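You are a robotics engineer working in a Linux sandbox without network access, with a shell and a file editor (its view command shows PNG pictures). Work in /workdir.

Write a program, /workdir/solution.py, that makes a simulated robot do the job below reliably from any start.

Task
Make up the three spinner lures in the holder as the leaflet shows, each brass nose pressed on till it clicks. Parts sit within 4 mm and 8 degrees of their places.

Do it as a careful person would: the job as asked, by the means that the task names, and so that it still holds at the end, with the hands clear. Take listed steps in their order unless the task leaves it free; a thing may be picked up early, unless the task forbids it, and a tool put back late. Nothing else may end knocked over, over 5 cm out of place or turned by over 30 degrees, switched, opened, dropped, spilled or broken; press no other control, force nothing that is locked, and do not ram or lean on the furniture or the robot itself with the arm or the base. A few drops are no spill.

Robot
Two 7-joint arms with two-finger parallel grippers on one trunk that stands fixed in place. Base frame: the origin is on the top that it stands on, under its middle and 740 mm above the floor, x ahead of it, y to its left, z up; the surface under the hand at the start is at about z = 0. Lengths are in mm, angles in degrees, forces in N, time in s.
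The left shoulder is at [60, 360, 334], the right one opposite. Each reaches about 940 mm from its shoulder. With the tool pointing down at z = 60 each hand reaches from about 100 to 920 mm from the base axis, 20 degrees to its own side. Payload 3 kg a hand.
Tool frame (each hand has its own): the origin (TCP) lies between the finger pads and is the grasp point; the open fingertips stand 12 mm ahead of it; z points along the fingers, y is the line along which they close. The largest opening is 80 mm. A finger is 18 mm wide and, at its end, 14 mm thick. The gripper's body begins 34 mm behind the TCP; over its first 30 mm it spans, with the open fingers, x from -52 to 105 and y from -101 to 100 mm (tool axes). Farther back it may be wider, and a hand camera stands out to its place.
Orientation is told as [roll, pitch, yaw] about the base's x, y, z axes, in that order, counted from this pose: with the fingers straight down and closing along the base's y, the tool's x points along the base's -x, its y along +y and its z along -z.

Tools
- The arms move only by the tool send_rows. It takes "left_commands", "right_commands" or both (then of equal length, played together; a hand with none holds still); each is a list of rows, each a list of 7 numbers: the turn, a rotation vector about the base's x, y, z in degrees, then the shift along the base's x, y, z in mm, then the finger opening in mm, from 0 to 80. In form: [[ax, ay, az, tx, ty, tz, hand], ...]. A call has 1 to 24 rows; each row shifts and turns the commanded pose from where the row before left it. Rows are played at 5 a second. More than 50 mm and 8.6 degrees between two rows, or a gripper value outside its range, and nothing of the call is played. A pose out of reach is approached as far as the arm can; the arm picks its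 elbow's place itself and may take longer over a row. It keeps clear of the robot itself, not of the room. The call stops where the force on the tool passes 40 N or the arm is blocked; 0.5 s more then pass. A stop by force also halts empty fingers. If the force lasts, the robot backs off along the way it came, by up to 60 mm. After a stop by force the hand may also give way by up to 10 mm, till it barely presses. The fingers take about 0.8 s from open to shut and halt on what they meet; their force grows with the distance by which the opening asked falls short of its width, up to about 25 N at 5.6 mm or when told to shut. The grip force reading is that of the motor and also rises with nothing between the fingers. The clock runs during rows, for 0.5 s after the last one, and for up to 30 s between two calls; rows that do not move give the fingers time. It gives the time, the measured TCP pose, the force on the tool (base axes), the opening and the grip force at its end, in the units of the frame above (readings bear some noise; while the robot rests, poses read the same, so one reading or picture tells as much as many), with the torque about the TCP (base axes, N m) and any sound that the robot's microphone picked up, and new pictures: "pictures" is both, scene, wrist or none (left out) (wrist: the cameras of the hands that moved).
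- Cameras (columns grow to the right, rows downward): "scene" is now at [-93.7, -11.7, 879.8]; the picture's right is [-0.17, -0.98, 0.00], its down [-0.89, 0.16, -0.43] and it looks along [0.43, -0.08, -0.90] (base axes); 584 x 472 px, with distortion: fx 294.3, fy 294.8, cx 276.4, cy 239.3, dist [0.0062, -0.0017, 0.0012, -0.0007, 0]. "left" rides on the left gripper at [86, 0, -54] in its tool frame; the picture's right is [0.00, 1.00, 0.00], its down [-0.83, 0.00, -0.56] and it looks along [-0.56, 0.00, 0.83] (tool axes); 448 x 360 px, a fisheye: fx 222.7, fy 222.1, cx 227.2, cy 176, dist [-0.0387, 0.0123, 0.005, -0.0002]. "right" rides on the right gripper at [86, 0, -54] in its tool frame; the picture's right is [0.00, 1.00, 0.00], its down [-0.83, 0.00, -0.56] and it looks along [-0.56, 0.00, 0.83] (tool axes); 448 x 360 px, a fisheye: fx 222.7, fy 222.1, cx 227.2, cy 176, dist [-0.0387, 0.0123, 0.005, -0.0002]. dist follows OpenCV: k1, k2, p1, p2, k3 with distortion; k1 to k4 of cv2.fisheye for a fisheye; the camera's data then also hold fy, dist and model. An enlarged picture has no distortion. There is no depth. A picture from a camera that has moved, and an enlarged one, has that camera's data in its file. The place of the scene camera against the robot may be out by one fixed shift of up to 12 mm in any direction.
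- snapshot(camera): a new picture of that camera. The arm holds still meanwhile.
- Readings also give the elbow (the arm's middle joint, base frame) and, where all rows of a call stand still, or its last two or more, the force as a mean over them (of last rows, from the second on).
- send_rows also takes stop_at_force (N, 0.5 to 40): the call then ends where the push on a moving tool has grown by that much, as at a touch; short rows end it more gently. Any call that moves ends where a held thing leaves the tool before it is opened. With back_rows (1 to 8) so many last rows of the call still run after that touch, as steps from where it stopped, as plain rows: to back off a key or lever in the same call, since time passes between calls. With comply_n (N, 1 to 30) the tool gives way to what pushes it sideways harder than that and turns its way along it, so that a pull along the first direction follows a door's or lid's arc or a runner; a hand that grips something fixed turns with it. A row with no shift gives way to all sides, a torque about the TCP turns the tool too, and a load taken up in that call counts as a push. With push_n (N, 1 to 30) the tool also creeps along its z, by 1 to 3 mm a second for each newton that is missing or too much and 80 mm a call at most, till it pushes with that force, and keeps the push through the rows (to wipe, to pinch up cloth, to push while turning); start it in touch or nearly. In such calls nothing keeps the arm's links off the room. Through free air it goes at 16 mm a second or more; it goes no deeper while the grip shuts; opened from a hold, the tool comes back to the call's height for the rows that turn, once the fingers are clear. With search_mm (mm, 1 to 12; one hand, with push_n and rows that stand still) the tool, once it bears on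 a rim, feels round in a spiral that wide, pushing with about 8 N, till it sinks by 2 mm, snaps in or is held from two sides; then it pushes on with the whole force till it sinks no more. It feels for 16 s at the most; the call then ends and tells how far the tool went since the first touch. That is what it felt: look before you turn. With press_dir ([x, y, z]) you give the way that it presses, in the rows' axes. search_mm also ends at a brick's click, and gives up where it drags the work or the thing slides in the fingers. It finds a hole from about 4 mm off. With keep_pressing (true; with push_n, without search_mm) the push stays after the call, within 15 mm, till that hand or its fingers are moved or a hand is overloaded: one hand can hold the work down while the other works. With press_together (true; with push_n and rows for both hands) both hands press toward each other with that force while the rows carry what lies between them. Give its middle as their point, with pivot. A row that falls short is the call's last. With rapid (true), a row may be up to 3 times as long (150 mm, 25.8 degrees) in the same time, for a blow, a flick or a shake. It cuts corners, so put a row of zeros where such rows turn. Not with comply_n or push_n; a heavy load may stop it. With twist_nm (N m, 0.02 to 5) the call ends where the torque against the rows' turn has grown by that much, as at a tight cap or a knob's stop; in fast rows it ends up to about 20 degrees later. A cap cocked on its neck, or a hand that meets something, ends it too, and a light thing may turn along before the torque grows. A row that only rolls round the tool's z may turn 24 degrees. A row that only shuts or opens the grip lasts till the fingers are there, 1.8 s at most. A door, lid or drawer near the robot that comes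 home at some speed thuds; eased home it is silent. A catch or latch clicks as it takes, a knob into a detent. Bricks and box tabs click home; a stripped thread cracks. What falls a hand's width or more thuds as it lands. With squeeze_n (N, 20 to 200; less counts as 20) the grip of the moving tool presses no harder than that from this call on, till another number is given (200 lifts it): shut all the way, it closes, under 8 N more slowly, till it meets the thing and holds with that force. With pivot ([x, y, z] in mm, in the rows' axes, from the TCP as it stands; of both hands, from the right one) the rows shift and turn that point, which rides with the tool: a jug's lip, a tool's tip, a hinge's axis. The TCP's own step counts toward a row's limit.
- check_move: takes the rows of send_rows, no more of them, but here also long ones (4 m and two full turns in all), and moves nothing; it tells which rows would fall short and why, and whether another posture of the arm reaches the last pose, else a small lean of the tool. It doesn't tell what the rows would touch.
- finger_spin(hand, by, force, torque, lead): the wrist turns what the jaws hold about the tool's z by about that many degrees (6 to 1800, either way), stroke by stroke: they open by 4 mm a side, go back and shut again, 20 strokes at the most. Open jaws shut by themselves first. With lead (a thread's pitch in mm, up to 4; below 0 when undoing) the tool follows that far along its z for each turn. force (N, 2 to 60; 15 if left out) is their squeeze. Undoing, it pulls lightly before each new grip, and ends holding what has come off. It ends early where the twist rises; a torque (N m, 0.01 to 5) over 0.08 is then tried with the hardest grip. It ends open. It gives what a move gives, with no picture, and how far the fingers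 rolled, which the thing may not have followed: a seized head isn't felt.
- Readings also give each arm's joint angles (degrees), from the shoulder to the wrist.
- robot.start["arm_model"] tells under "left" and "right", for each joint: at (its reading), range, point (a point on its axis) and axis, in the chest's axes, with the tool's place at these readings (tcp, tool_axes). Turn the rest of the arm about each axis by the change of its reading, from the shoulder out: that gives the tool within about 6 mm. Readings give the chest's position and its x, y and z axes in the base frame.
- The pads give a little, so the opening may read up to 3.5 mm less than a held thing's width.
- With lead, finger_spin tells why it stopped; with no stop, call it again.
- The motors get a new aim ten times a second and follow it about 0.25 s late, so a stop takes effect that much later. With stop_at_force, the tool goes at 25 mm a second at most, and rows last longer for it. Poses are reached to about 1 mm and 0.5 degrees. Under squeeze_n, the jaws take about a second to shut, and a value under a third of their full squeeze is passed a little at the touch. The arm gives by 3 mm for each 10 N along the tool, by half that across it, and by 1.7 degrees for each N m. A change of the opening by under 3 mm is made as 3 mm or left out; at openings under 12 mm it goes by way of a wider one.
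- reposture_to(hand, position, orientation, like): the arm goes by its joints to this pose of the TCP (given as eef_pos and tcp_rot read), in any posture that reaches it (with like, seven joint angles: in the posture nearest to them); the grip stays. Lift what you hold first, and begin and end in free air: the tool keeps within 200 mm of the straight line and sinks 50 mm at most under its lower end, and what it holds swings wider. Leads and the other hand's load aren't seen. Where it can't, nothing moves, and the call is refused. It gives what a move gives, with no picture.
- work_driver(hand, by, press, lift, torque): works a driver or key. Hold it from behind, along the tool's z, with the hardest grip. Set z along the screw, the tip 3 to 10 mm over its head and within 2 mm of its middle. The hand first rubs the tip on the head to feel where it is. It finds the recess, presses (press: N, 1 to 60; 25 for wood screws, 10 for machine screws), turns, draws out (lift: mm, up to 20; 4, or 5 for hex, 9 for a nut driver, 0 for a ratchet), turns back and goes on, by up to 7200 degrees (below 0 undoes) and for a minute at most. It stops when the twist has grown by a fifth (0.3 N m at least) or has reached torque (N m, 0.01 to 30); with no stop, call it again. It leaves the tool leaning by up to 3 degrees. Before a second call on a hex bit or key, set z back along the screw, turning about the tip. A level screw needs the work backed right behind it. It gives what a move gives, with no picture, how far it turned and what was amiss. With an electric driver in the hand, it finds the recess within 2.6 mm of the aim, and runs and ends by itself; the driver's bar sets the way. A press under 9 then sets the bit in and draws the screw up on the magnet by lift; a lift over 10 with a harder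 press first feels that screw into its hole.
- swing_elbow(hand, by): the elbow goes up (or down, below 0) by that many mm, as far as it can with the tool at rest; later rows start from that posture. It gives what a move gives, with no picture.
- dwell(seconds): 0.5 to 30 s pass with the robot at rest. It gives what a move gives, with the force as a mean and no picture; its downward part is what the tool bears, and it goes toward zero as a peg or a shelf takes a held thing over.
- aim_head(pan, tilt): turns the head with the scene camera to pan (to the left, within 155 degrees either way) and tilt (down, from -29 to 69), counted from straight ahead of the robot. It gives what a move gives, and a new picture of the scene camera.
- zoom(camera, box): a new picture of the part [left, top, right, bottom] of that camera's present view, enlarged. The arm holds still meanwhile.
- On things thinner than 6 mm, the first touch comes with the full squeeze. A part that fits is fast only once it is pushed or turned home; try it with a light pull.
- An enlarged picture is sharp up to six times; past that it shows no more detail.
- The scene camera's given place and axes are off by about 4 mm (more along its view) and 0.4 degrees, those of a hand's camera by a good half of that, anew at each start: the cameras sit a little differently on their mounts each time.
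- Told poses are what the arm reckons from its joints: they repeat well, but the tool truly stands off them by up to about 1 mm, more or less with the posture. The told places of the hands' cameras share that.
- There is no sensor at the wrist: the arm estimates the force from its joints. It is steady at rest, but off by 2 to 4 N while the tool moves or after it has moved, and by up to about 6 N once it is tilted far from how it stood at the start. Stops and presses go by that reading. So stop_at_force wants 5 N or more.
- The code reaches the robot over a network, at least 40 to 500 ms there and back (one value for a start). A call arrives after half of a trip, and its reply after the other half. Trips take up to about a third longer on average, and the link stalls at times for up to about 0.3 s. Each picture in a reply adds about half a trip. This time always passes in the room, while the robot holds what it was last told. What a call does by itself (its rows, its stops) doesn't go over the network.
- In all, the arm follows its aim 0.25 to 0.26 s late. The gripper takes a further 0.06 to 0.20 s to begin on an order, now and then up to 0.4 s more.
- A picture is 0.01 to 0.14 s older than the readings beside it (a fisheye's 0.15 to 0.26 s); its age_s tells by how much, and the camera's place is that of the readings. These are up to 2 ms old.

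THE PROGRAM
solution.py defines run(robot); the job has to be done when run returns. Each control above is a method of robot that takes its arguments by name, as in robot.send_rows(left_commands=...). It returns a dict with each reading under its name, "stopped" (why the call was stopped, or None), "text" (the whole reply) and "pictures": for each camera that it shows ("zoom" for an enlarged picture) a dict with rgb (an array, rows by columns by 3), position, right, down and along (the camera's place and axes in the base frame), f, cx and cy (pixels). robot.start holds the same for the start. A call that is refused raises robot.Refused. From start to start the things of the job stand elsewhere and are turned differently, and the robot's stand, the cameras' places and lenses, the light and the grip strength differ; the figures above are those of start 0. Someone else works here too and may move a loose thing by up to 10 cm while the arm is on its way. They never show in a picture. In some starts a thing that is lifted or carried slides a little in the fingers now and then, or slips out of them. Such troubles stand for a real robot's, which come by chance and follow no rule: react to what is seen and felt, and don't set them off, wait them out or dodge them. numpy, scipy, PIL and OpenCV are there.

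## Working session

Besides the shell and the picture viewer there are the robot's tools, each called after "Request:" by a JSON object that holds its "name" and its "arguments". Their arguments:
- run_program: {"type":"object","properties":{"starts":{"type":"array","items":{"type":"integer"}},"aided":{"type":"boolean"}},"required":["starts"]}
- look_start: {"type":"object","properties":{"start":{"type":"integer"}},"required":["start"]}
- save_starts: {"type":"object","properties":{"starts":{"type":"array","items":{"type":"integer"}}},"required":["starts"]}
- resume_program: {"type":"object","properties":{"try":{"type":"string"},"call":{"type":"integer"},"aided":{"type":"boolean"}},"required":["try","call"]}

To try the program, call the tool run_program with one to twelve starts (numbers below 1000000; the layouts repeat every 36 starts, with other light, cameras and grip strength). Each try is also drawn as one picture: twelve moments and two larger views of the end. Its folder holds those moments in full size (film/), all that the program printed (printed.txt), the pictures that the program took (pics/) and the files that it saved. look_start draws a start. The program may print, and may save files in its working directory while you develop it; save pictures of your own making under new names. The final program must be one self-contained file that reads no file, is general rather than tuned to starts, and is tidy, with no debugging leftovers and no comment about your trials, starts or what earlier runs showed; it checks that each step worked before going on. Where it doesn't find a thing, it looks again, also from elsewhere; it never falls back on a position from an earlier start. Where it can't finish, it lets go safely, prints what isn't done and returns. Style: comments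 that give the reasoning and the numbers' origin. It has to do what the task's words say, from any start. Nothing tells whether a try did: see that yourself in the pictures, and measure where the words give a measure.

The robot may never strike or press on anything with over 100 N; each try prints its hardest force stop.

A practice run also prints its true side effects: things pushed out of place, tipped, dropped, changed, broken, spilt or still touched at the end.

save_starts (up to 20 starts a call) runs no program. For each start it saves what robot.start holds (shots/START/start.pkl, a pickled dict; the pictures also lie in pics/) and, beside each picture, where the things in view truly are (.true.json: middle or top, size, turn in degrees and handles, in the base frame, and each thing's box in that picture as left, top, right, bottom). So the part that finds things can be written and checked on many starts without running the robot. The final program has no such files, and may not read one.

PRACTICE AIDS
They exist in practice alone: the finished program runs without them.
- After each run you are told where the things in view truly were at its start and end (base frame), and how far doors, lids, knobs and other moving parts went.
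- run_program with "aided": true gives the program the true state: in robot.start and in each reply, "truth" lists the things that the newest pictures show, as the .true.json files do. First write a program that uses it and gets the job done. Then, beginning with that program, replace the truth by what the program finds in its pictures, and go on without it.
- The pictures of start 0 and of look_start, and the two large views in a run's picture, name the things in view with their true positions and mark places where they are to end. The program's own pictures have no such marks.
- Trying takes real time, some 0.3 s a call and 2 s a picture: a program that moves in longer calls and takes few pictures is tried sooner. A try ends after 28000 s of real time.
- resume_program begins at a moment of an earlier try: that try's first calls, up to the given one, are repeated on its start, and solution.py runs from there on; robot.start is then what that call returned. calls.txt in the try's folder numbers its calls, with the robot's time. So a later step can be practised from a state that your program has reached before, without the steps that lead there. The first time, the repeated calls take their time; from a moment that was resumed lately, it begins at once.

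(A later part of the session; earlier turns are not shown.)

```bash
cd /workdir; wc -l src/*.py; cat mk.sh; ls runs | tail -20; ls dev
```

```text
    33 src/a_head.py
    93 src/b_geom.py
    97 src/c_room.py
   287 src/d_arm.py
   231 src/e_fit.py
    63 src/f_things.py
   194 src/g_bench.py
   131 src/h_know.py
   283 src/i_scout.py
   240 src/j_plan.py
   432 src/k_job.py
  2084 total
#!/bin/sh
cd /workdir; cat src/*.py "$@" > solution.py; python -m pyflakes solution.py 2>/dev/null; python -c "import ast;ast.parse(open('/workdir/solution.py').read())"
018_start124
018_start125
018_start126
018_start127
019_start144
020_start144
021_start146
021_start149
021_start152
021_start154
022_start180
022_start181
022_start183
022_start187
022_start188
022_start194
022_start197
022_start199
023_start199
024_start55
both.sh
cal.pkl
cam.py
d1.py
d2.py
data.py
draw.py
ed.py
f1.py
hook.py
lg.sh
lib.py
lite.pkl
mont.py
near.py
off.py
ov.py
reach.py
s1.py
s2.py
sim.py
src_021
src_022
st.py
sv.py
t1.py
t10.py
t11.py
t12.py
t2.py
t20.py
t21.py
t3.py
t4.py
t5.py
t6.py
t7.py
t8.py
t9.py
world0.pkl
world1.pkl
```

```bash
cd /workdir; cat src/a_head.py src/b_geom.py src/c_room.py
```

```text
"""Make up the three spinner lures in the holder, as the leaflet shows.

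The head camera maps the bench. The hand cameras, set right on the holder's holes, then measure
each part by fitting its outline in two views. Every grip is planned against the map, for whichever
arm reaches it better, and every step is checked by feel, sight or sound before the next begins.

Lengths are in mm, angles in degrees, forces in N; places are in the robot's base frame.
"""
import heapq
import itertools
from dataclasses import dataclass, field, replace
from functools import cached_property

import cv2
import numpy as np
from scipy.optimize import least_squares, linear_sum_assignment
from scipy.spatial.transform import Rotation

UP = np.array([0.0, 0.0, 1.0])


class Setback(Exception):
    """A step did not work out. The caller looks again and tries anew."""


class Slipped(Setback):
    """A part has left the fingers."""


class Hopeless(Setback):
    """Trying once more is unlikely to help."""


# ---------------------------------------------------------------------------------------------
# Geometry and pictures
# ---------------------------------------------------------------------------------------------

FINGERS_DOWN = np.diag([-1.0, 1.0, -1.0])  # the tool's axes at roll = pitch = yaw = 0


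def unit(v):
    return v / np.maximum(np.linalg.norm(v, axis=-1, keepdims=True), 1e-9)


def heading(yaw):
    return np.array([np.cos(np.radians(yaw)), np.sin(np.radians(yaw)), 0.0])


def yaw_of(v):
    return np.degrees(np.arctan2(v[1], v[0]))


def level_distance(a, b):
    return np.hypot(a[0] - b[0], a[1] - b[1])


def at_height(place, z):
    return np.array([place[0], place[1], z], float)


def turn(rotation_vector):
    return cv2.Rodrigues(np.radians(np.array(rotation_vector, float)))[0]


def turn_between(old, new):
    """The rotation vector that takes the old axes to the new ones."""
    rotation = new @ np.swapaxes(old, -1, -2)
    skew = (rotation - np.swapaxes(rotation, -1, -2))[..., [2, 0, 1], [1, 2, 0]]
    angle = np.arctan2(np.linalg.norm(skew, axis=-1), np.einsum("...ii", rotation) - 1)
    return unit(skew) * np.degrees(angle)[..., None]


def tool_axes(yaw, tilt=0.0):
    """Fingers closing level. A tilt above 0 leans the hand toward `yaw` and raises its camera."""
    return turn(yaw * UP) @ turn([0.0, tilt, 0.0]) @ FINGERS_DOWN


class Picture:
    """A picture with its camera's place (`eye`) and axes (columns: right, down, along)."""

    def __init__(self, data):
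        self.rgb = np.ascontiguousarray(data["rgb"])
        self.eye = np.array(data["position"], float)
        self.axes = np.array([data["right"], data["down"], data["along"]], float).T
        self.focal = np.array([data["f"], data.get("fy", data["f"])], float)
        self.centre = np.array([data["cx"], data["cy"]], float)
        self.fisheye = data.get("model") == "fisheye"
        self.edge_maps = {}

    def corrected(self, error):
        """The same picture from a camera shifted by error[:3] and turned by error[3:] (own axes)."""
        other = object.__new__(Picture)
        other.__dict__.update(self.__dict__)
        other.eye = self.eye + self.axes @ error[:3]
        other.axes = self.axes @ turn(error[3:])
        return other

    def project(self, points):
        """Pixels of the points. All measuring is done in enlarged pictures, which have no
        distortion; whole ones only serve to aim these, so their few pixels of it are left out."""
        local = (points - self.eye) @ self.axes
        if self.fisheye:
            off_axis = np.linalg.norm(local[..., :2], axis=-1, keepdims=True)
            return self.centre + self.focal * unit(local[..., :2]) * np.arctan2(off_axis, local[..., 2:])
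        return self.centre + self.focal * local[..., :2] / np.maximum(local[..., 2:], 1e-6)

    def pixels_per_mm(self, place):
        return self.focal[0] / ((place - self.eye) @ self.axes[:, 2])

    def sample(self, points):
        """Colours at a 2-D array of points, and which of these lie in the picture."""
        pixels = self.project(points).astype(np.float32)
        size = np.array(self.rgb.shape[1::-1])
        inside = ((pixels >= 1) & (pixels <= size - 2)).all(axis=-1)
        return cv2.remap(self.rgb, pixels[..., 0], pixels[..., 1], cv2.INTER_LINEAR), inside

    def box_round(self, place, reach):
        """The box to enlarge so as to see all that lies within `reach` of the place."""
        corners = self.project(place + reach * np.vstack([self.axes.T[:2], -self.axes.T[:2]]))
        size = np.array(self.rgb.shape[1::-1], float) - 1
        # Past six times an enlargement shows no more detail.
        half = np.clip(np.ptp(corners, axis=0).max() / 2, size.max() / 14, size.min() / 2)
        middle = np.clip(self.project(place), half, size - half)
        return [float(v) for v in (*(middle - half), *(middle + half))]


# ---------------------------------------------------------------------------------------------
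# What the hands must keep clear of
# ---------------------------------------------------------------------------------------------

ROOMY = 15.0  # more clearance than this is no better
TIGHT = 1.5   # less than this counts as a collision


def block(place, yaw, length, width, top, rounding=0.0):
    """An obstacle: an upright prism on a rectangle, grown all round by `rounding`."""
    return tuple(map(float, (*place[:2], *heading(yaw)[:2], length / 2, width / 2, rounding, top)))


def post(place, radius, top):
    return block(place, 0, 0, 0, top, radius)


def grown(obstacle, wider, taller):
    return (*obstacle[:-2], obstacle[-2] + wider, obstacle[-1] + taller)


def beside(obstacle, points):
    """Level distance of the points from an obstacle's outline, below 0 inside it."""
    x, y, cos, sin, half_length, half_width, rounding, _ = obstacle
    dx, dy = points[..., 0] - x, points[..., 1] - y
    along, across = np.abs(dx * cos + dy * sin) - half_length, np.abs(dy * cos - dx * sin) - half_width
    outside = np.hypot(np.maximum(along, 0), np.maximum(across, 0))
    return outside + np.minimum(np.maximum(along, across), 0) - rounding


def clearance(obstacles, points, radii):
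    """Least level gap between each set of balls (sets, balls, 3) and the obstacles.

    Heights are known far better than outlines, so whatever a ball passes over by more than the
    arm's 1.2 mm of error does not count. Nothing overhangs: a pose that is clear can always be
    reached and left straight up and down.
    """
    if len(points) == 0:
        return np.zeros(0)
    radii = np.broadcast_to(radii, points.shape[1])
    underside = points[..., 2] - radii - 1.2
    lowest = underside.min(axis=1)
    gaps = np.where(lowest < 0, -ROOMY, ROOMY)
    middles = points[:, ::7].mean(axis=1)
    spreads = (level_distance(points.T, middles.T[:, None]).T + radii).max(axis=1)
    for obstacle in obstacles:
        near = np.flatnonzero((gaps >= 0) & (lowest < obstacle[-1]) & (beside(obstacle, middles) < spreads + gaps))
        if len(near):
            sets, balls = np.nonzero(underside[near] < obstacle[-1])
            found = beside(obstacle, points[near[sets], balls]) - radii[balls]
            gaps[near] = np.minimum(gaps[near], np.minimum.reduceat(found, np.searchsorted(sets, range(len(near)))))
    return gaps


def covered_by(obstacles, place):
    """A test for points near the place that the obstacles hide from a camera."""
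    near = [obstacle for obstacle in obstacles if beside(obstacle, place) < 130]

    def hidden(points, eye):
        rays = points[:, None] + np.arange(1.5, 110, 3)[:, None] * unit(eye - points)[:, None]
        blocked = np.zeros(len(points), bool)
        for obstacle in near:
            blocked |= ((beside(obstacle, rays) < 0) & (rays[..., 2] < obstacle[-1])).any(axis=1)
        return blocked

    return hidden


def box_skin(x, y, z, spacing, radius):
    """Balls (x, y, z, radius) on the faces of a box."""
    ticks = [np.linspace(low, high, int(np.ceil(abs(high - low) / spacing)) + 1) for low, high in (x, y, z)]
    grid = np.stack(np.meshgrid(*ticks), axis=-1).reshape(-1, 3)
    on_face = ((grid == [x[0], y[0], z[0]]) | (grid == [x[1], y[1], z[1]])).any(axis=1)
    return np.c_[grid[on_face], np.full(on_face.sum(), radius)]


# The hand in the tool frame, from its data sheet and pictures of it. A finger is given from its
# pad's face outward: the tip, and the shank that flares toward the palm.
FINGER = np.vstack([box_skin((-9, 9), (0, 14), (-6, 12), 4.5, 0), box_skin((-10, 10), (4, 20), (-16, -7), 7, 1),
                    box_skin((-10, 10), (6, 27), (-34, -17), 9, 2)])
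HAND = np.vstack([box_skin((-32, 32), (-101, 101), (-46, -34), 11, 4),      # palm
                  box_skin((-52, 32), (-101, 101), (-100, -46), 18, 4),     # its back, with the camera's clamp
                  box_skin((32, 96), (-45, 45), (-60, -47), 13, 4),         # camera
                  box_skin((32, 112), (-45, 45), (-100, -64), 18, 4),
                  [(0, 0, -z, 52) for z in range(130, 260, 30)]])           # flange and last joint


def hand_balls(places, axes, openings, load=()):
    """The balls of the hand and its `load` at each of several tool poses, and their radii."""
    balls = np.vstack([FINGER, FINGER * [1, -1, 1, 1], HAND, *load]).astype(np.float32)
    points = np.float32(places)[:, None] + balls[:, :3] @ np.swapaxes(np.float32(axes), 1, 2)
    outward = (np.reshape(openings, (-1, 1)) / 2 * axes[:, :, 1])[:, None]
    points[:, :len(FINGER)] += outward
    points[:, len(FINGER):2 * len(FINGER)] -= outward
    return points, balls[:, 3]
```

```bash
cd /workdir; cat src/d_arm.py
```

```text
# ---------------------------------------------------------------------------------------------
# The arms
# ---------------------------------------------------------------------------------------------

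# The most that each joint turns in one call. Short stretches pin the robot's own path to the checked one.
STRIDE = np.array([35, 30, 40, 35, 70, 60, 110])


class Kinematics:
    """An arm's joints, from the robot's own model. All methods work on many postures at once."""

    def __init__(self, start, side):
        model = start["arm_model"][side]
        chest, origin = np.array(start["chest axes"]).T, np.array(start["chest position"])
        self.at, self.limits = np.array(model["at"]), np.array(model["range"])
        self.points = np.array(model["point"]) @ chest.T + origin
        self.axes = unit(np.array(model["axis"]) @ chest.T)
        self.tcp = chest @ model["tcp"] + origin
        self.tool = chest @ np.array(model["tool_axes"]).T
        self.crosses = [np.cross(np.eye(3), axis) for axis in self.axes]

    def forward(self, postures):
        """Tool places and axes, and a point on each joint's axis with that axis."""
        rotation, shift = np.tile(np.eye(3), (len(postures), 1, 1)), np.zeros((len(postures), 3))
        points, axes = [], []
        for point, axis, cross, angle in zip(self.points, self.axes, self.crosses, np.radians(postures - self.at).T):
            points.append(rotation @ point + shift)
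            axes.append(rotation @ axis)
            angle = angle[:, None, None]
            rotation = rotation @ (np.eye(3) + np.sin(angle) * cross + (1 - np.cos(angle)) * (cross @ cross))
            shift = points[-1] - rotation @ point
        return rotation @ self.tcp + shift, rotation @ self.tool, np.stack(points, 1), np.stack(axes, 1)

    def margins(self, postures):
        return np.minimum(postures - self.limits[:, 0], self.limits[:, 1] - postures)

    def refine(self, places, axes, postures):
        """Postures for the tool poses, from first guesses, and their strain (inf: out of reach).

        Damped least squares. The spare freedom keeps the joints off their limits and the elbow
        upright, for there the robot's own solver follows straight rows without swinging it.
        """
        postures, lever, steps = np.array(postures, float), 300.0, 28
        for step in range(steps):
            place, tool, points, joint_axes = self.forward(postures)
            error = np.c_[places - place, lever * np.radians(turn_between(tool, axes))]
            miss = np.linalg.norm(error, axis=1)
            error *= (130 / np.maximum(miss, 130))[:, None]
            jacobian = np.concatenate([np.cross(joint_axes, place[:, None] - points), lever * joint_axes], axis=2)
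            inverse = jacobian @ np.linalg.inv(np.swapaxes(jacobian, 1, 2) @ jacobian + 25 * np.eye(6))
            ease = 0.4 * np.sign(self.limits.mean(axis=1) - postures) * np.maximum(20 - self.margins(postures), 0)
            ease[:, 2:4] = postures[:, 2:4] * [-0.2, 0]
            ease *= step < steps - 5
            error -= np.radians(np.einsum("nj,njk->nk", ease, jacobian))
            postures += np.degrees(np.einsum("njk,nk->nj", inverse, error)) + ease
            postures = np.clip(postures, *self.limits.T)
        margins = self.margins(postures)
        strain = np.maximum(20 - margins, 0).sum(axis=1) + np.abs(postures) @ [0, 0, 0.3, 0, 0.04, 0, 0]
        # Straight rows need reach to spare. The elbow is stretched at 27 degrees, and 55 leave 20 mm;
        # the wrist is stretched at 0.
        strain += np.maximum(75 - postures[:, 3], 0) + np.maximum(20 - postures[:, 5], 0)
        sound = (margins.min(axis=1) > 4) & (np.abs(postures[:, 2]) < 45) & (postures[:, 3] > 55) & (postures[:, 5] > 10)
        return postures, np.where((miss < 0.5) & sound, strain, np.inf)

    def solve(self, places, axes):
        """The least strained posture for each tool pose, and its strain."""
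        places, axes, rolls = np.asarray(places), np.asarray(axes), (-160, -45, 70)
        guesses = np.repeat([[[0.0, 15, 0, 120, 0, 45, roll]] for roll in rolls], len(places), axis=1)
        guesses[..., 0] = self.axes[0, 2] * yaw_of((places - self.points[0]).T)
        postures, strain = self.refine(np.vstack([places] * len(rolls)), np.vstack([axes] * len(rolls)),
                                       guesses.reshape(-1, 7))
        best = strain.reshape(len(rolls), -1).argmin(axis=0) * len(places) + np.arange(len(places))
        return postures[best], strain[best]

    def link_balls(self, postures):
        """Balls for the wrist and the outer half of the forearm, and their radii."""
        _, _, points, axes = self.forward(postures)
        elbow, wrist, pitch_axis = points[:, 3], points[:, 5], axes[:, 5]
        balls = [wrist + 35 * pitch_axis, wrist - 35 * pitch_axis, 0.75 * wrist + 0.25 * elbow, (wrist + elbow) / 2]
        return np.stack(balls, axis=1).astype(np.float32), np.full(len(balls), 70, np.float32)


@dataclass(eq=False)
class Pose:
    """A tool pose for an arm. `posture` holds the tool `rise` above it."""
    arm: "Arm"
    place: np.ndarray
    axes: np.ndarray
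    rise: float
    posture: np.ndarray
    room: float  # the hand's clearance
    cost: float

    @property
    def price(self):
        """The cost, and more where a posture much like this one has gone wrong before."""
        return self.cost + sum(80 * np.exp(-np.sum((self.posture - bad) ** 2) / 25 ** 2) for bad in self.arm.shunned)

    def shun(self):
        self.arm.shunned.append(self.posture)


class Arm:
    """One arm with its hand and camera. It follows the commanded pose, as rows are relative to it."""

    def __init__(self, robot, side, home, hub):
        """`home` is the posture it is parked in, `hub` a place where the hand is free to turn."""
        self.robot, self.side, self.home, self.hub = robot, side, np.array(home, float), hub
        self.joints = Kinematics(robot.start, side)
        self.base, self.home_place = self.joints.points[0], self.joints.forward(self.home[None])[0][0]
        self.heard, self.shunned, self.trail = [], [], []
        self.read(robot.start)
        self.aim, self.aim_axes, self.opening = self.place, self.axes, min(self.gap, 80.0)
        data = robot.start["pictures"].get(side) or robot.snapshot(camera=side)["pictures"][side]
        self.camera = Picture(data)
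        self.mount = self.axes.T @ (self.camera.eye - self.place), self.axes.T @ self.camera.axes
        self.camera_error = np.zeros(6)

    def read(self, reply):
        side = self.side
        self.place = np.array(reply[f"{side}_eef_pos"], float)
        self.axes = Rotation.from_euler("xyz", reply[f"{side}_tcp_rot"], degrees=True).as_matrix() @ FINGERS_DOWN
        self.posture = np.array(reply[f"{side}_joint angles"], float)
        self.force = np.array(reply[f"{side}_contact_force"], float)
        self.gap = reply[f"{side}_finger_gap"]
        self.stopped = reply.get("stopped")
        if reply.get("heard"):
            self.heard.append(str(reply["heard"]))

    def halt(self):
        """After a stop the robot takes the measured pose for the commanded one."""
        self.aim, self.aim_axes = self.place, self.axes
        if "left the tool" in (self.stopped or ""):
            raise Slipped("the part has slipped from the fingers")

    def rows(self, rows, **options):
        self.read(self.robot.send_rows(**{f"{self.side}_commands": np.asarray(rows, float).tolist()}, **options))

    def move(self, place, axes=None, step=30.0, touch=None, loaded=False):
        """Go straight to a pose and let the arm settle. False if a touch of `touch` N came first.

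        A `loaded` arm is pressing on something, so it is not expected to arrive.
        """
        place, axes = np.array(place, float), self.aim_axes if axes is None else axes
        shift, rotation = place - self.aim, turn_between(self.aim_axes, axes)
        count = int(max(np.linalg.norm(shift) / step, np.linalg.norm(rotation) / 8)) + 1
        rows = [[*rotation / count, *shift / count, self.opening]] * count + [[0] * 6 + [self.opening]] * 2
        for first in range(0, len(rows), 24):
            self.rows(rows[first:first + 24], **({"stop_at_force": touch} if touch else {}))
            if self.stopped:
                self.halt()
                if touch and "force" in self.stopped:
                    return False
                raise Setback(f"the {self.side} arm {self.stopped}")
        self.aim, self.aim_axes = place, axes
        astray = np.linalg.norm(self.place - place) > 3 or np.linalg.norm(turn_between(self.axes, axes)) > 2.5
        if astray and not loaded:
            self.halt()
            raise Setback(f"the {self.side} arm fell short")
        return True

    def trim(self, place):
        """Take up the half millimetre by which friction in the joints leaves the tool off its aim."""
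        for _ in range(2):
            if level_distance(self.place, place) > 0.25 or abs(self.place[2] - place[2]) > 0.5:
                self.move(self.aim + place - self.place)

    def set_fingers(self, opening):
        self.opening = float(min(opening, 80))
        self.rows([[0] * 6 + [self.opening]] * 3)

    def rate(self, obstacles, places, axes, opening, rise=0.0, shifts=((0, 0, 0),)):
        """A Pose for each of the tool poses, to be come down on from `rise` above it.

        The cost grows with strain and tightness. It is inf where the arm cannot go, or the hand is
        not clear at each of the `shifts`, which are given in its own axes.
        """
        places, axes = np.reshape(places, (-1, 3)), np.reshape(axes, (-1, 3, 3))
        opening, rise = np.broadcast_to(opening, len(places)), np.broadcast_to(rise, len(places))
        postures, cost = np.zeros((len(places), 7)), np.full(len(places), np.inf)
        room = np.full(len(places), ROOMY)
        for shift in shifts:
            free = room >= TIGHT
            balls = hand_balls((places + axes @ shift)[free], axes[free], opening[free])
            room[free] = np.minimum(room[free], clearance(obstacles, *balls))
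        free = room >= TIGHT
        if free.any():
            low, strain = self.joints.solve(places[free], axes[free])
            postures[free], strain_above = self.joints.refine((places + np.outer(rise, UP))[free], axes[free], low)
            links, radii = self.joints.link_balls(low)
            least = np.minimum(room[free], clearance(obstacles, links, radii))
            # The robot may refuse to bring its wrist within some 230 of the other arm's shoulder.
            crowding = np.maximum(235 - level_distance(links.T, self.base * [1, -1, 1]).min(axis=0), 0)
            strain = np.maximum(strain, strain_above) + 1.5 * crowding
            cost[free] = np.where(least >= TIGHT, strain + 100 / np.maximum(least, TIGHT), np.inf)
        return [Pose(self, *values) for values in zip(places, axes, rise, postures, room, cost)]

    def stopovers(self, ends):
        """Postures to go by between two: above each end, on to the hub, drawn up high, and the way it came."""
        places, axes, _, _ = self.joints.forward(ends)
        raised = [places + lift * UP for lift in (50, 130, 230)]
        targets = raised + [raised[1] + share * (self.hub - raised[1]) for share in (0.2, 0.5, 1)]
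        postures, strain = self.joints.refine(np.vstack(targets), *(np.concatenate([v] * len(targets)) for v in (axes, ends)))
        drawn_up = [np.array([end[0], -15, 0, 115, 0, 80, end[6]]) for end in ends]
        return [*postures[np.isfinite(strain)], *drawn_up, *self.trail]

    def route(self, obstacles, goal, load, barred):
        """The shortest clear way to a posture by the stopovers (A*), as a list of postures."""
        def balls(postures):
            hand = hand_balls(*self.joints.forward(postures)[:2], self.gap, load)
            return [np.concatenate(pair, axis=axis) for pair, axis in zip(zip(hand, self.joints.link_balls(postures)), (1, 0))]

        def length(a, b):
            return np.linalg.norm((b - a) / STRIDE)

        # Keep 8 mm over and beside everything, or what the ends of the way leave of that.
        ends, things = np.array([self.posture, goal]), []
        at_ends = balls(ends)
        for thing in [*obstacles, post(self.base, 2000, 0)]:
            room = clearance([grown(thing, 0, 8)], *at_ends).min()
            things.append(grown(thing, 7, 8) if room >= 8 else grown(thing, min(clearance([thing], *at_ends).min(), 8) - 1, 0))

        def clear(a, b):
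            return (not any(length(a, c) + length(b, d) < 0.3 for c, d in barred)
                    and clearance(things, *balls(np.linspace(a, b, int(np.abs(b - a).max() / 2) + 4))).min() >= 0)

        stops, queue, reached = [*ends, *self.stopovers(ends)], [(0, 0, [0])], set()
        while queue:
            _, gone, path = heapq.heappop(queue)
            if path[-1] in reached or len(path) > 1 and not clear(stops[path[-2]], stops[path[-1]]):
                continue
            if path[-1] == 1:
                return [stops[index] for index in path]
            reached.add(path[-1])
            for index, stop in enumerate(stops):
                further = gone + length(stops[path[-1]], stop) + 0.5
                heapq.heappush(queue, (further + length(stop, goal), further, path + [index]))
        raise Setback(f"no clear way for the {self.side} arm")

    def travel(self, obstacles, goal, load=()):
        """Go by the joints to the posture `goal`, over or round the obstacles.

        `load` holds balls (x, y, z, radius) in the tool frame that stand for a carried thing.
        """
        barred = []  # stretches that the robot has refused, as it keeps clear of itself
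        for _ in range(3):
            route = self.route(obstacles, goal, load, barred)
            try:
                for a, b in zip(route, route[1:]):
                    for posture in np.linspace(a, b, int(np.ceil((np.abs(b - a) / STRIDE).max())) + 1)[1:]:
                        self.reposture(posture)
                return
            except self.robot.Refused:
                barred += [(a, b), (self.posture, b)]
        raise Setback(f"the {self.side} arm refuses the way")

    def reposture(self, posture):
        (place,), (axes,), _, _ = self.joints.forward(posture[None])
        angles = Rotation.from_matrix(axes @ FINGERS_DOWN).as_euler("xyz", degrees=True)
        self.read(self.robot.reposture_to(hand=self.side, position=place.tolist(), orientation=angles.tolist(),
                                          like=posture.tolist()))
        if self.stopped or np.linalg.norm(self.place - place) > 3:
            self.halt()
            raise Setback(f"the {self.side} arm {self.stopped or 'fell short'}")
        self.aim, self.aim_axes, self.trail = place, axes, [*self.trail[-5:], posture]

    def look(self, place, reach):
        """An enlarged picture of what lies within `reach` of the place.

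        The camera's place is reckoned from the tool's, so that eye and hand share their error. The
        place told with a picture wanders against the tool by up to 3 mm from posture to posture.
        """
        self.camera.eye, self.camera.axes = self.place + self.axes @ self.mount[0], self.axes @ self.mount[1]
        reply = self.robot.zoom(camera=self.side, box=self.camera.corrected(self.camera_error).box_round(place, reach))
        picture = Picture(reply["pictures"]["zoom"])
        picture.eye, picture.axes = self.camera.eye, self.camera.axes
        return picture.corrected(self.camera_error)

    def look_twice(self, place, reach, spread):
        """Two such pictures, from `spread` to either side of the present pose."""
        middle, pictures = self.aim, []
        for side in (-spread, spread):
            self.move(middle + side * self.aim_axes[:, 1])
            pictures.append(self.look(place, reach))
        return pictures
```

```bash
cd /workdir; cat src/e_fit.py src/f_things.py
```

```text
# ---------------------------------------------------------------------------------------------
# Measuring things by their outlines
# ---------------------------------------------------------------------------------------------

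def circle(radius, height, middle=(0, 0), sides=36):
    angles = np.linspace(0, 2 * np.pi, sides + 1)
    return np.c_[middle[0] + radius * np.cos(angles), middle[1] + radius * np.sin(angles), np.full(sides + 1, height)]


def lathed(*profile):
    """Points on a solid of revolution, from pairs of height and radius."""
    return np.vstack([circle(radius, height) for height, radius in profile])


def cuboid(length, width, height):
    return np.array(list(itertools.product((-length / 2, length / 2), (-width / 2, width / 2), (0, height))), float)


@dataclass(eq=False)
class Shape:
    """A thing's form in its own frame: z along its bore, from the middle of its underside."""
    name: str
    solids: list                              # point sets; the outline of each one's hull shows
    rims: list = field(default_factory=list)  # (closed line, normal of the face it lies on)
    spacing: float = 0.7                      # of the points taken along the outline

    def __post_init__(self):
        self.points = np.vstack(self.solids or [line for line, _ in self.rims])
        core = self.solids[0] if self.solids else self.points
        self.middle = (core.min(axis=0) + core.max(axis=0)) / 2

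    def edges(self, place, axes, picture, hidden=None):
        """Points on the edges that the camera sees of the thing, and the edges' directions."""
        lines, hulls = [], []
        for solid in self.solids:
            points = place + solid @ axes.T
            pixels = picture.project(points).astype(np.float32)
            corners = cv2.convexHull(pixels, returnPoints=False)[:, 0]
            lines.append(points[np.r_[corners, corners[0]]])
            hulls.append((pixels[corners], np.linalg.norm(points.mean(axis=0) - picture.eye)))
        for line, normal in self.rims:
            points = place + line @ axes.T
            if (axes @ normal) @ unit(picture.eye - points[0]) > 0.12:
                lines.append(points)
        points, tangents = [], []
        for index, line in enumerate(lines):
            steps = np.diff(line, axis=0)
            sight = unit(line[0] - picture.eye)
            length = np.r_[0, np.cumsum(np.linalg.norm(np.cross(steps, sight), axis=1) + 1e-9)]
            marks = np.arange(self.spacing / 2, length[-1], self.spacing)
            step = np.searchsorted(length, marks) - 1
            dots = line[step] + steps[step] * ((marks - length[step]) / np.diff(length)[step])[:, None]
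            shown = np.ones(len(dots), bool)
            if index < len(hulls):
                pixels = picture.project(dots)
                for hull, distance in hulls:
                    if distance < hulls[index][1]:
                        # A nearer solid covers what falls inside its outline.
                        sides, offsets = np.roll(hull, -1, axis=0) - hull, pixels[:, None] - hull
                        shown &= (sides[:, 0] * offsets[..., 1] - sides[:, 1] * offsets[..., 0] < 0).any(axis=1)
            points.append(dots[shown])
            tangents.append(unit(steps[step[shown]]))
        points, tangents = np.vstack(points), np.vstack(tangents)
        pixels = picture.project(points)
        shown = ((pixels > 0) & (pixels < picture.rgb.shape[1::-1])).all(axis=1)
        if hidden:
            shown &= ~hidden(points, picture.eye)
        return points[shown], tangents[shown]


@dataclass(eq=False)
class Fit:
    """A shape at a pose, with the share of its edges that the pictures bear out."""
    shape: Shape
    place: np.ndarray
    axes: np.ndarray
    share: float = 0.0
    length: float = 0.0  # of the edges that ought to show
    mismatch: dict = None  # by colour: how far the thing looks from it

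    @property
    def colour(self):
        return min(self.mismatch, key=self.mismatch.get)

    @property
    def evidence(self):
        # Clutter alone bears out about a third of any outline.
        return (self.share - 0.35) * self.length

    @property
    def middle(self):
        return self.place + self.axes @ self.shape.middle

    @property
    def points(self):
        return self.place + self.shape.points @ self.axes.T

    @property
    def tilt(self):
        return np.degrees(np.arccos(np.clip(self.axes[2, 2], -1, 1)))

    def turned(self, rotation_vector):
        """The same thing turned about its middle."""
        axes = turn(rotation_vector) @ self.axes
        return replace(self, place=self.middle - axes @ self.shape.middle, axes=axes)

    def seen_from(self, place, axes):
        """The same thing told in the frame of a tool at that pose."""
        return replace(self, place=(self.place - place) @ axes, axes=axes.T @ self.axes)

    def carried(self, place, axes):
        """The reverse of seen_from."""
        return replace(self, place=place + axes @ self.place, axes=axes @ self.axes)


def edge_map(picture, blur):
    """Thinned edges as (cos, sin) of twice their direction, blurred; 1 on a clear edge."""
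    maps = picture.edge_maps
    if "thin" not in maps:
        # On a log scale a black bead stands out as well as a white one.
        smooth = cv2.GaussianBlur(np.log(picture.rgb.astype(np.float32) + 20), (0, 0), 1.3)
        dx, dy = (cv2.Sobel(smooth, cv2.CV_32F, *order, scale=0.45) for order in ((1, 0), (0, 1)))
        doubled = np.dstack([(dx * dx - dy * dy).sum(axis=2), 2 * (dx * dy).sum(axis=2)])
        power = np.linalg.norm(doubled, axis=2)
        angle = np.arctan2(doubled[..., 1], doubled[..., 0]) / 2
        rows, columns = np.indices(power.shape, np.float32)
        crest = np.ones(power.shape, bool)
        for way in (1, -1):
            crest &= power >= cv2.remap(power, columns + way * np.cos(angle), rows + way * np.sin(angle), cv2.INTER_LINEAR)
        # Steps of more than some 6 % count in full, the grain of the picture hardly at all.
        maps["thin"] = doubled * (crest / (power + 0.06 ** 2))[..., None]
    blur = round(max(blur, 0.8), 1)
    if blur not in maps:
        wide = cv2.GaussianBlur(maps["thin"], (0, 0), blur) * np.float32(blur * np.sqrt(2 * np.pi))
        maps[blur] = wide / np.maximum(np.linalg.norm(wide, axis=2, keepdims=True), 1)
    return maps[blur]


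def edge_directions(picture, points, tangents):
    """What edge_map would hold at the points if the edges were there."""
    u, v = unit(picture.project(points + 0.1 * tangents) - picture.project(points)).T
    return np.stack([v * v - u * u, -2 * u * v], axis=-1)


def edges_across(picture, points, tangents, offsets):
    """Directions across the edges, and how well the picture shows each edge at the offsets."""
    across = unit(np.cross(points - picture.eye, tangents))
    pixels = picture.project(points[:, None] + offsets[:, None] * across[:, None]).astype(np.float32)
    found = cv2.remap(edge_map(picture, 1.0), pixels[..., 0], pixels[..., 1], cv2.INTER_LINEAR)
    match = np.einsum("nok,nk->no", found, edge_directions(picture, points, tangents))
    # Only edges within some 25 degrees of the right direction count.
    return across, np.maximum(3 * match - 2 * np.linalg.norm(found, axis=2), 0)


def refine(start, pictures, shifts, turns, frame=np.eye(3), reach=1.2, hidden=None):
    """Slide a fit onto the edges in the pictures.

    `shifts` and `turns` tell how far it may be expected to lie off `start`, along and about the
    axes of `frame`; `reach` how far off an edge may be. `hidden` picks out points that are covered.
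    """
    shape, middle, axes = start.shape, start.middle, start.axes
    # Unknowns: shift, turn, and a shift for each picture, as the arm's poses disagree a little.
    slack = [0.2 if len(pictures) > 1 else 0] * 3 * len(pictures)
    stiffness = 1 / np.maximum(np.r_[shifts, np.radians(turns), slack], 1e-4) ** 2
    change = np.zeros(len(stiffness))
    for scale in np.r_[np.geomspace(reach, 0.15, 11), 0.15, 0.15]:
        normal, pull, shown = np.diag(stiffness), -stiffness * change, []
        for index, picture in enumerate(pictures):
            own = slice(6 + 3 * index, 9 + 3 * index)
            points, tangents = shape.edges(middle + change[own] - axes @ shape.middle, axes, picture, hidden)
            if len(points) == 0:
                continue
            pixel = 1 / picture.pixels_per_mm(middle)
            width = max(scale, 0.8 * pixel)
            offsets = np.arange(-int(2.5 * width / pixel + 1), int(2.5 * width / pixel + 1) + 1) * pixel
            across, found = edges_across(picture, points, tangents, offsets)
            found = found * np.exp(-0.5 * (offsets / width) ** 2)
            total = found.sum(axis=1)
            # Neighbouring points share their errors, hence the wide 3 * width.
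            weight = total / (total + 0.7) / (3 * width) ** 2
            jacobian = np.zeros((len(points), len(change)))
            jacobian[:, :6], jacobian[:, own] = np.c_[across @ frame, np.cross(points - middle, across) @ frame], across
            normal += jacobian.T @ (jacobian * weight[:, None])
            pull += jacobian.T @ (weight * (found @ offsets) / (total + 1e-6))
            shown.append(found.max(axis=1))
        step = np.linalg.solve(normal, pull) * (1.5 if scale > 0.16 else 1)
        change += step
        middle, axes = middle + frame @ step[:3], turn(np.degrees(frame @ step[3:6])) @ axes
    shown = np.concatenate(shown or [[0.0]])
    return replace(start, place=middle - axes @ shape.middle, axes=axes,
                   share=float(np.minimum(shown / 0.6, 1).mean()), length=len(shown) * shape.spacing)


def scan(guesses, pictures, shifts, blur=0.8, hidden=None):
    """Each guess moved by that one of the shifts at which its edges match best, best first."""
    results, views = [], []
    centre = guesses[0].middle
    for picture in pictures:
        per_mm = picture.pixels_per_mm(centre)
        shrink = min(1.0, 1.6 / (blur * per_mm))
        small = cv2.resize(edge_map(picture, blur * per_mm), None, fx=shrink, fy=shrink, interpolation=cv2.INTER_AREA)
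        moves = np.round((picture.project(centre + shifts) - picture.project(centre)) * shrink).astype(int)
        views.append((picture, shrink, small, moves))
    for guess in guesses:
        scores, count = np.zeros(len(shifts)), 0
        for picture, shrink, small, moves in views:
            points, tangents = guess.shape.edges(guess.place, guess.axes, picture, hidden)
            if len(points) == 0:
                continue
            pixels = np.round((picture.project(points) + 0.5) * shrink - 0.5).astype(int)
            corner = pixels.min(axis=0)
            template = np.zeros((*(np.ptp(pixels, axis=0) + 1)[::-1], 2), np.float32)
            np.add.at(template, tuple((pixels - corner).T[::-1]), edge_directions(picture, points, tangents))
            left, top = corner + moves.min(axis=0)
            size = np.ptp(moves, axis=0) + template.shape[1::-1]
            window = cv2.warpAffine(small, np.float32([[1, 0, -left], [0, 1, -top]]), tuple(map(int, size)), flags=cv2.INTER_NEAREST)
            scores += cv2.matchTemplate(window, template, cv2.TM_CCORR)[tuple((moves - moves.min(axis=0)).T[::-1])]
            count += len(points)
        best = scores.argmax()
        results.append(replace(guess, place=guess.place + shifts[best],
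                               share=scores[best] / max(count, 1), length=count * guess.shape.spacing))
    return sorted(results, key=lambda fit: -fit.evidence)


def lattice(reach, step, heights=(0,)):
    """Shifts that cover a disc at each of the heights."""
    ticks = np.arange(-int(reach / step), int(reach / step) + 1) * step
    grid = np.stack(np.meshgrid(ticks, ticks, heights), axis=-1).reshape(-1, 3).astype(float)
    return grid[np.hypot(grid[:, 0], grid[:, 1]) <= reach]


# ---------------------------------------------------------------------------------------------
# The things of the job. Their sizes were measured in close-up pictures of the hand cameras.
# ---------------------------------------------------------------------------------------------

def bore_rims(height):
    return [(circle(1.8, 0), -UP), (circle(1.8, height), UP)]


def bead(name, height, radii):
    half = list(zip(np.multiply([0, 0.07, 0.2, 0.5], height), radii))
    return Shape(name, [lathed(*half, *[(height - h, r) for h, r in half])], bore_rims(height))


def blade(way):
    outline, pitch = [(5, 2.6), (14, 4.8), (19.4, 4.0), (21.3, 1.9)], np.radians(36)
    return np.array([(way * along, way * side * half * np.cos(pitch) - way * skin * np.sin(pitch),
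                      5 + side * half * np.sin(pitch) + skin * np.cos(pitch))
                     for along, half in outline for side in (-1, 1) for skin in (-0.4, 0.4)])


# A propeller's blades and a nose's eye lie along the x axis.
EYE = lathed((-0.4, 3.15), (0.4, 3.15))[:, [0, 2, 1]] + 23.7 * UP
BIG_BEAD = bead("big bead", 14, [5.45, 6.85, 7.5, 7.8])
SMALL_BEAD = bead("small bead", 11, [4.8, 5.5, 6.05, 6.4])
PROPELLER = Shape("propeller", [lathed((0, 5), (0.4, 5.4), (9.6, 5.4), (10, 5)), blade(1), blade(-1)], bore_rims(10))
NOSE = Shape("nose", [lathed((0, 6.35), (14.1, 6.35), (18.1, 5.2), (20.8, 2.1)), EYE], [(circle(2.35, 0), -UP)])
BODY = Shape("body", [lathed((0, 6.4), (1, 6.9), (32, 6.9), (40, 5.2)), lathed((40, 1.05), (87.3, 1.05), (90, 0))])


def slab(name, length, width, height, rims=()):
    top = cuboid(length, width, height)[[1, 3, 7, 5, 1]]
    return Shape(name, [cuboid(length, width, height)], [(top, UP), *rims], spacing=2.0)


HOLDER_TOP, HOLE_PITCH, HOLE_RADIUS = 24.0, 60.0, 7.4
HOLE = Shape("hole", [], [(circle(HOLE_RADIUS, 0), UP)], spacing=1.0)
HOLES = Shape("holes", [], [(circle(HOLE_RADIUS, HOLDER_TOP, (k * HOLE_PITCH, 0)), UP) for k in (-1, 0, 1)], spacing=1.0)
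HOLDER = slab("holder", 156, 48, HOLDER_TOP, HOLES.rims)
BOARD_TOP = 12.0
BOARD = slab("board", 184, 124, BOARD_TOP)
RACK = slab("rack", 160, 44, 18)
RACK_PITCH, RACK_FLOOR = 52.0, 4.0
LEVELS = np.array([0, RACK_FLOOR, BOARD_TOP, 18, HOLDER_TOP])  # of the tops that a part may rest on

# The leaflet, step by step: the part, the height at which its underside comes to sit, and its
# colour for the holes with the yellow, the green and the blue mark.
MARKS = ("yellow", "green", "blue")
LEAFLET = [(BODY, 6.0, MARKS),
           (BIG_BEAD, 46.0, ("red", "orange", "pink")),
           (PROPELLER, 60.0, ("gold", "silver", "gold")),
           (SMALL_BEAD, 70.0, ("black", "white", "yellow")),
           (NOSE, 82.0, ("brass", "brass", "brass"))]
SEAT = {shape: seat for shape, seat, _ in LEAFLET}
PALETTE = {shape: colours for shape, _, colours in LEAFLET}
WIRE_TIP = SEAT[BODY] + 90

# Red, green and blue over the strongest of them, and that one over the surroundings'.
TINTS = {"red": (1, 0.33, 0.31, 1.3), "orange": (1, 0.53, 0.25, 1.3), "pink": (1, 0.61, 0.71, 1.3),
         "gold": (1, 0.75, 0.31, 1.3), "brass": (1, 0.75, 0.31, 1.3), "silver": (1, 0.98, 0.94, 1.3),
         "black": (1, 0.98, 0.97, 0.45), "white": (1, 0.97, 0.93, 1.3), "yellow": (1, 0.82, 0.25, 1.3),
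         "green": (0.42, 1, 0.45, 1.3), "blue": (0.28, 0.48, 1, 1.3)}
```

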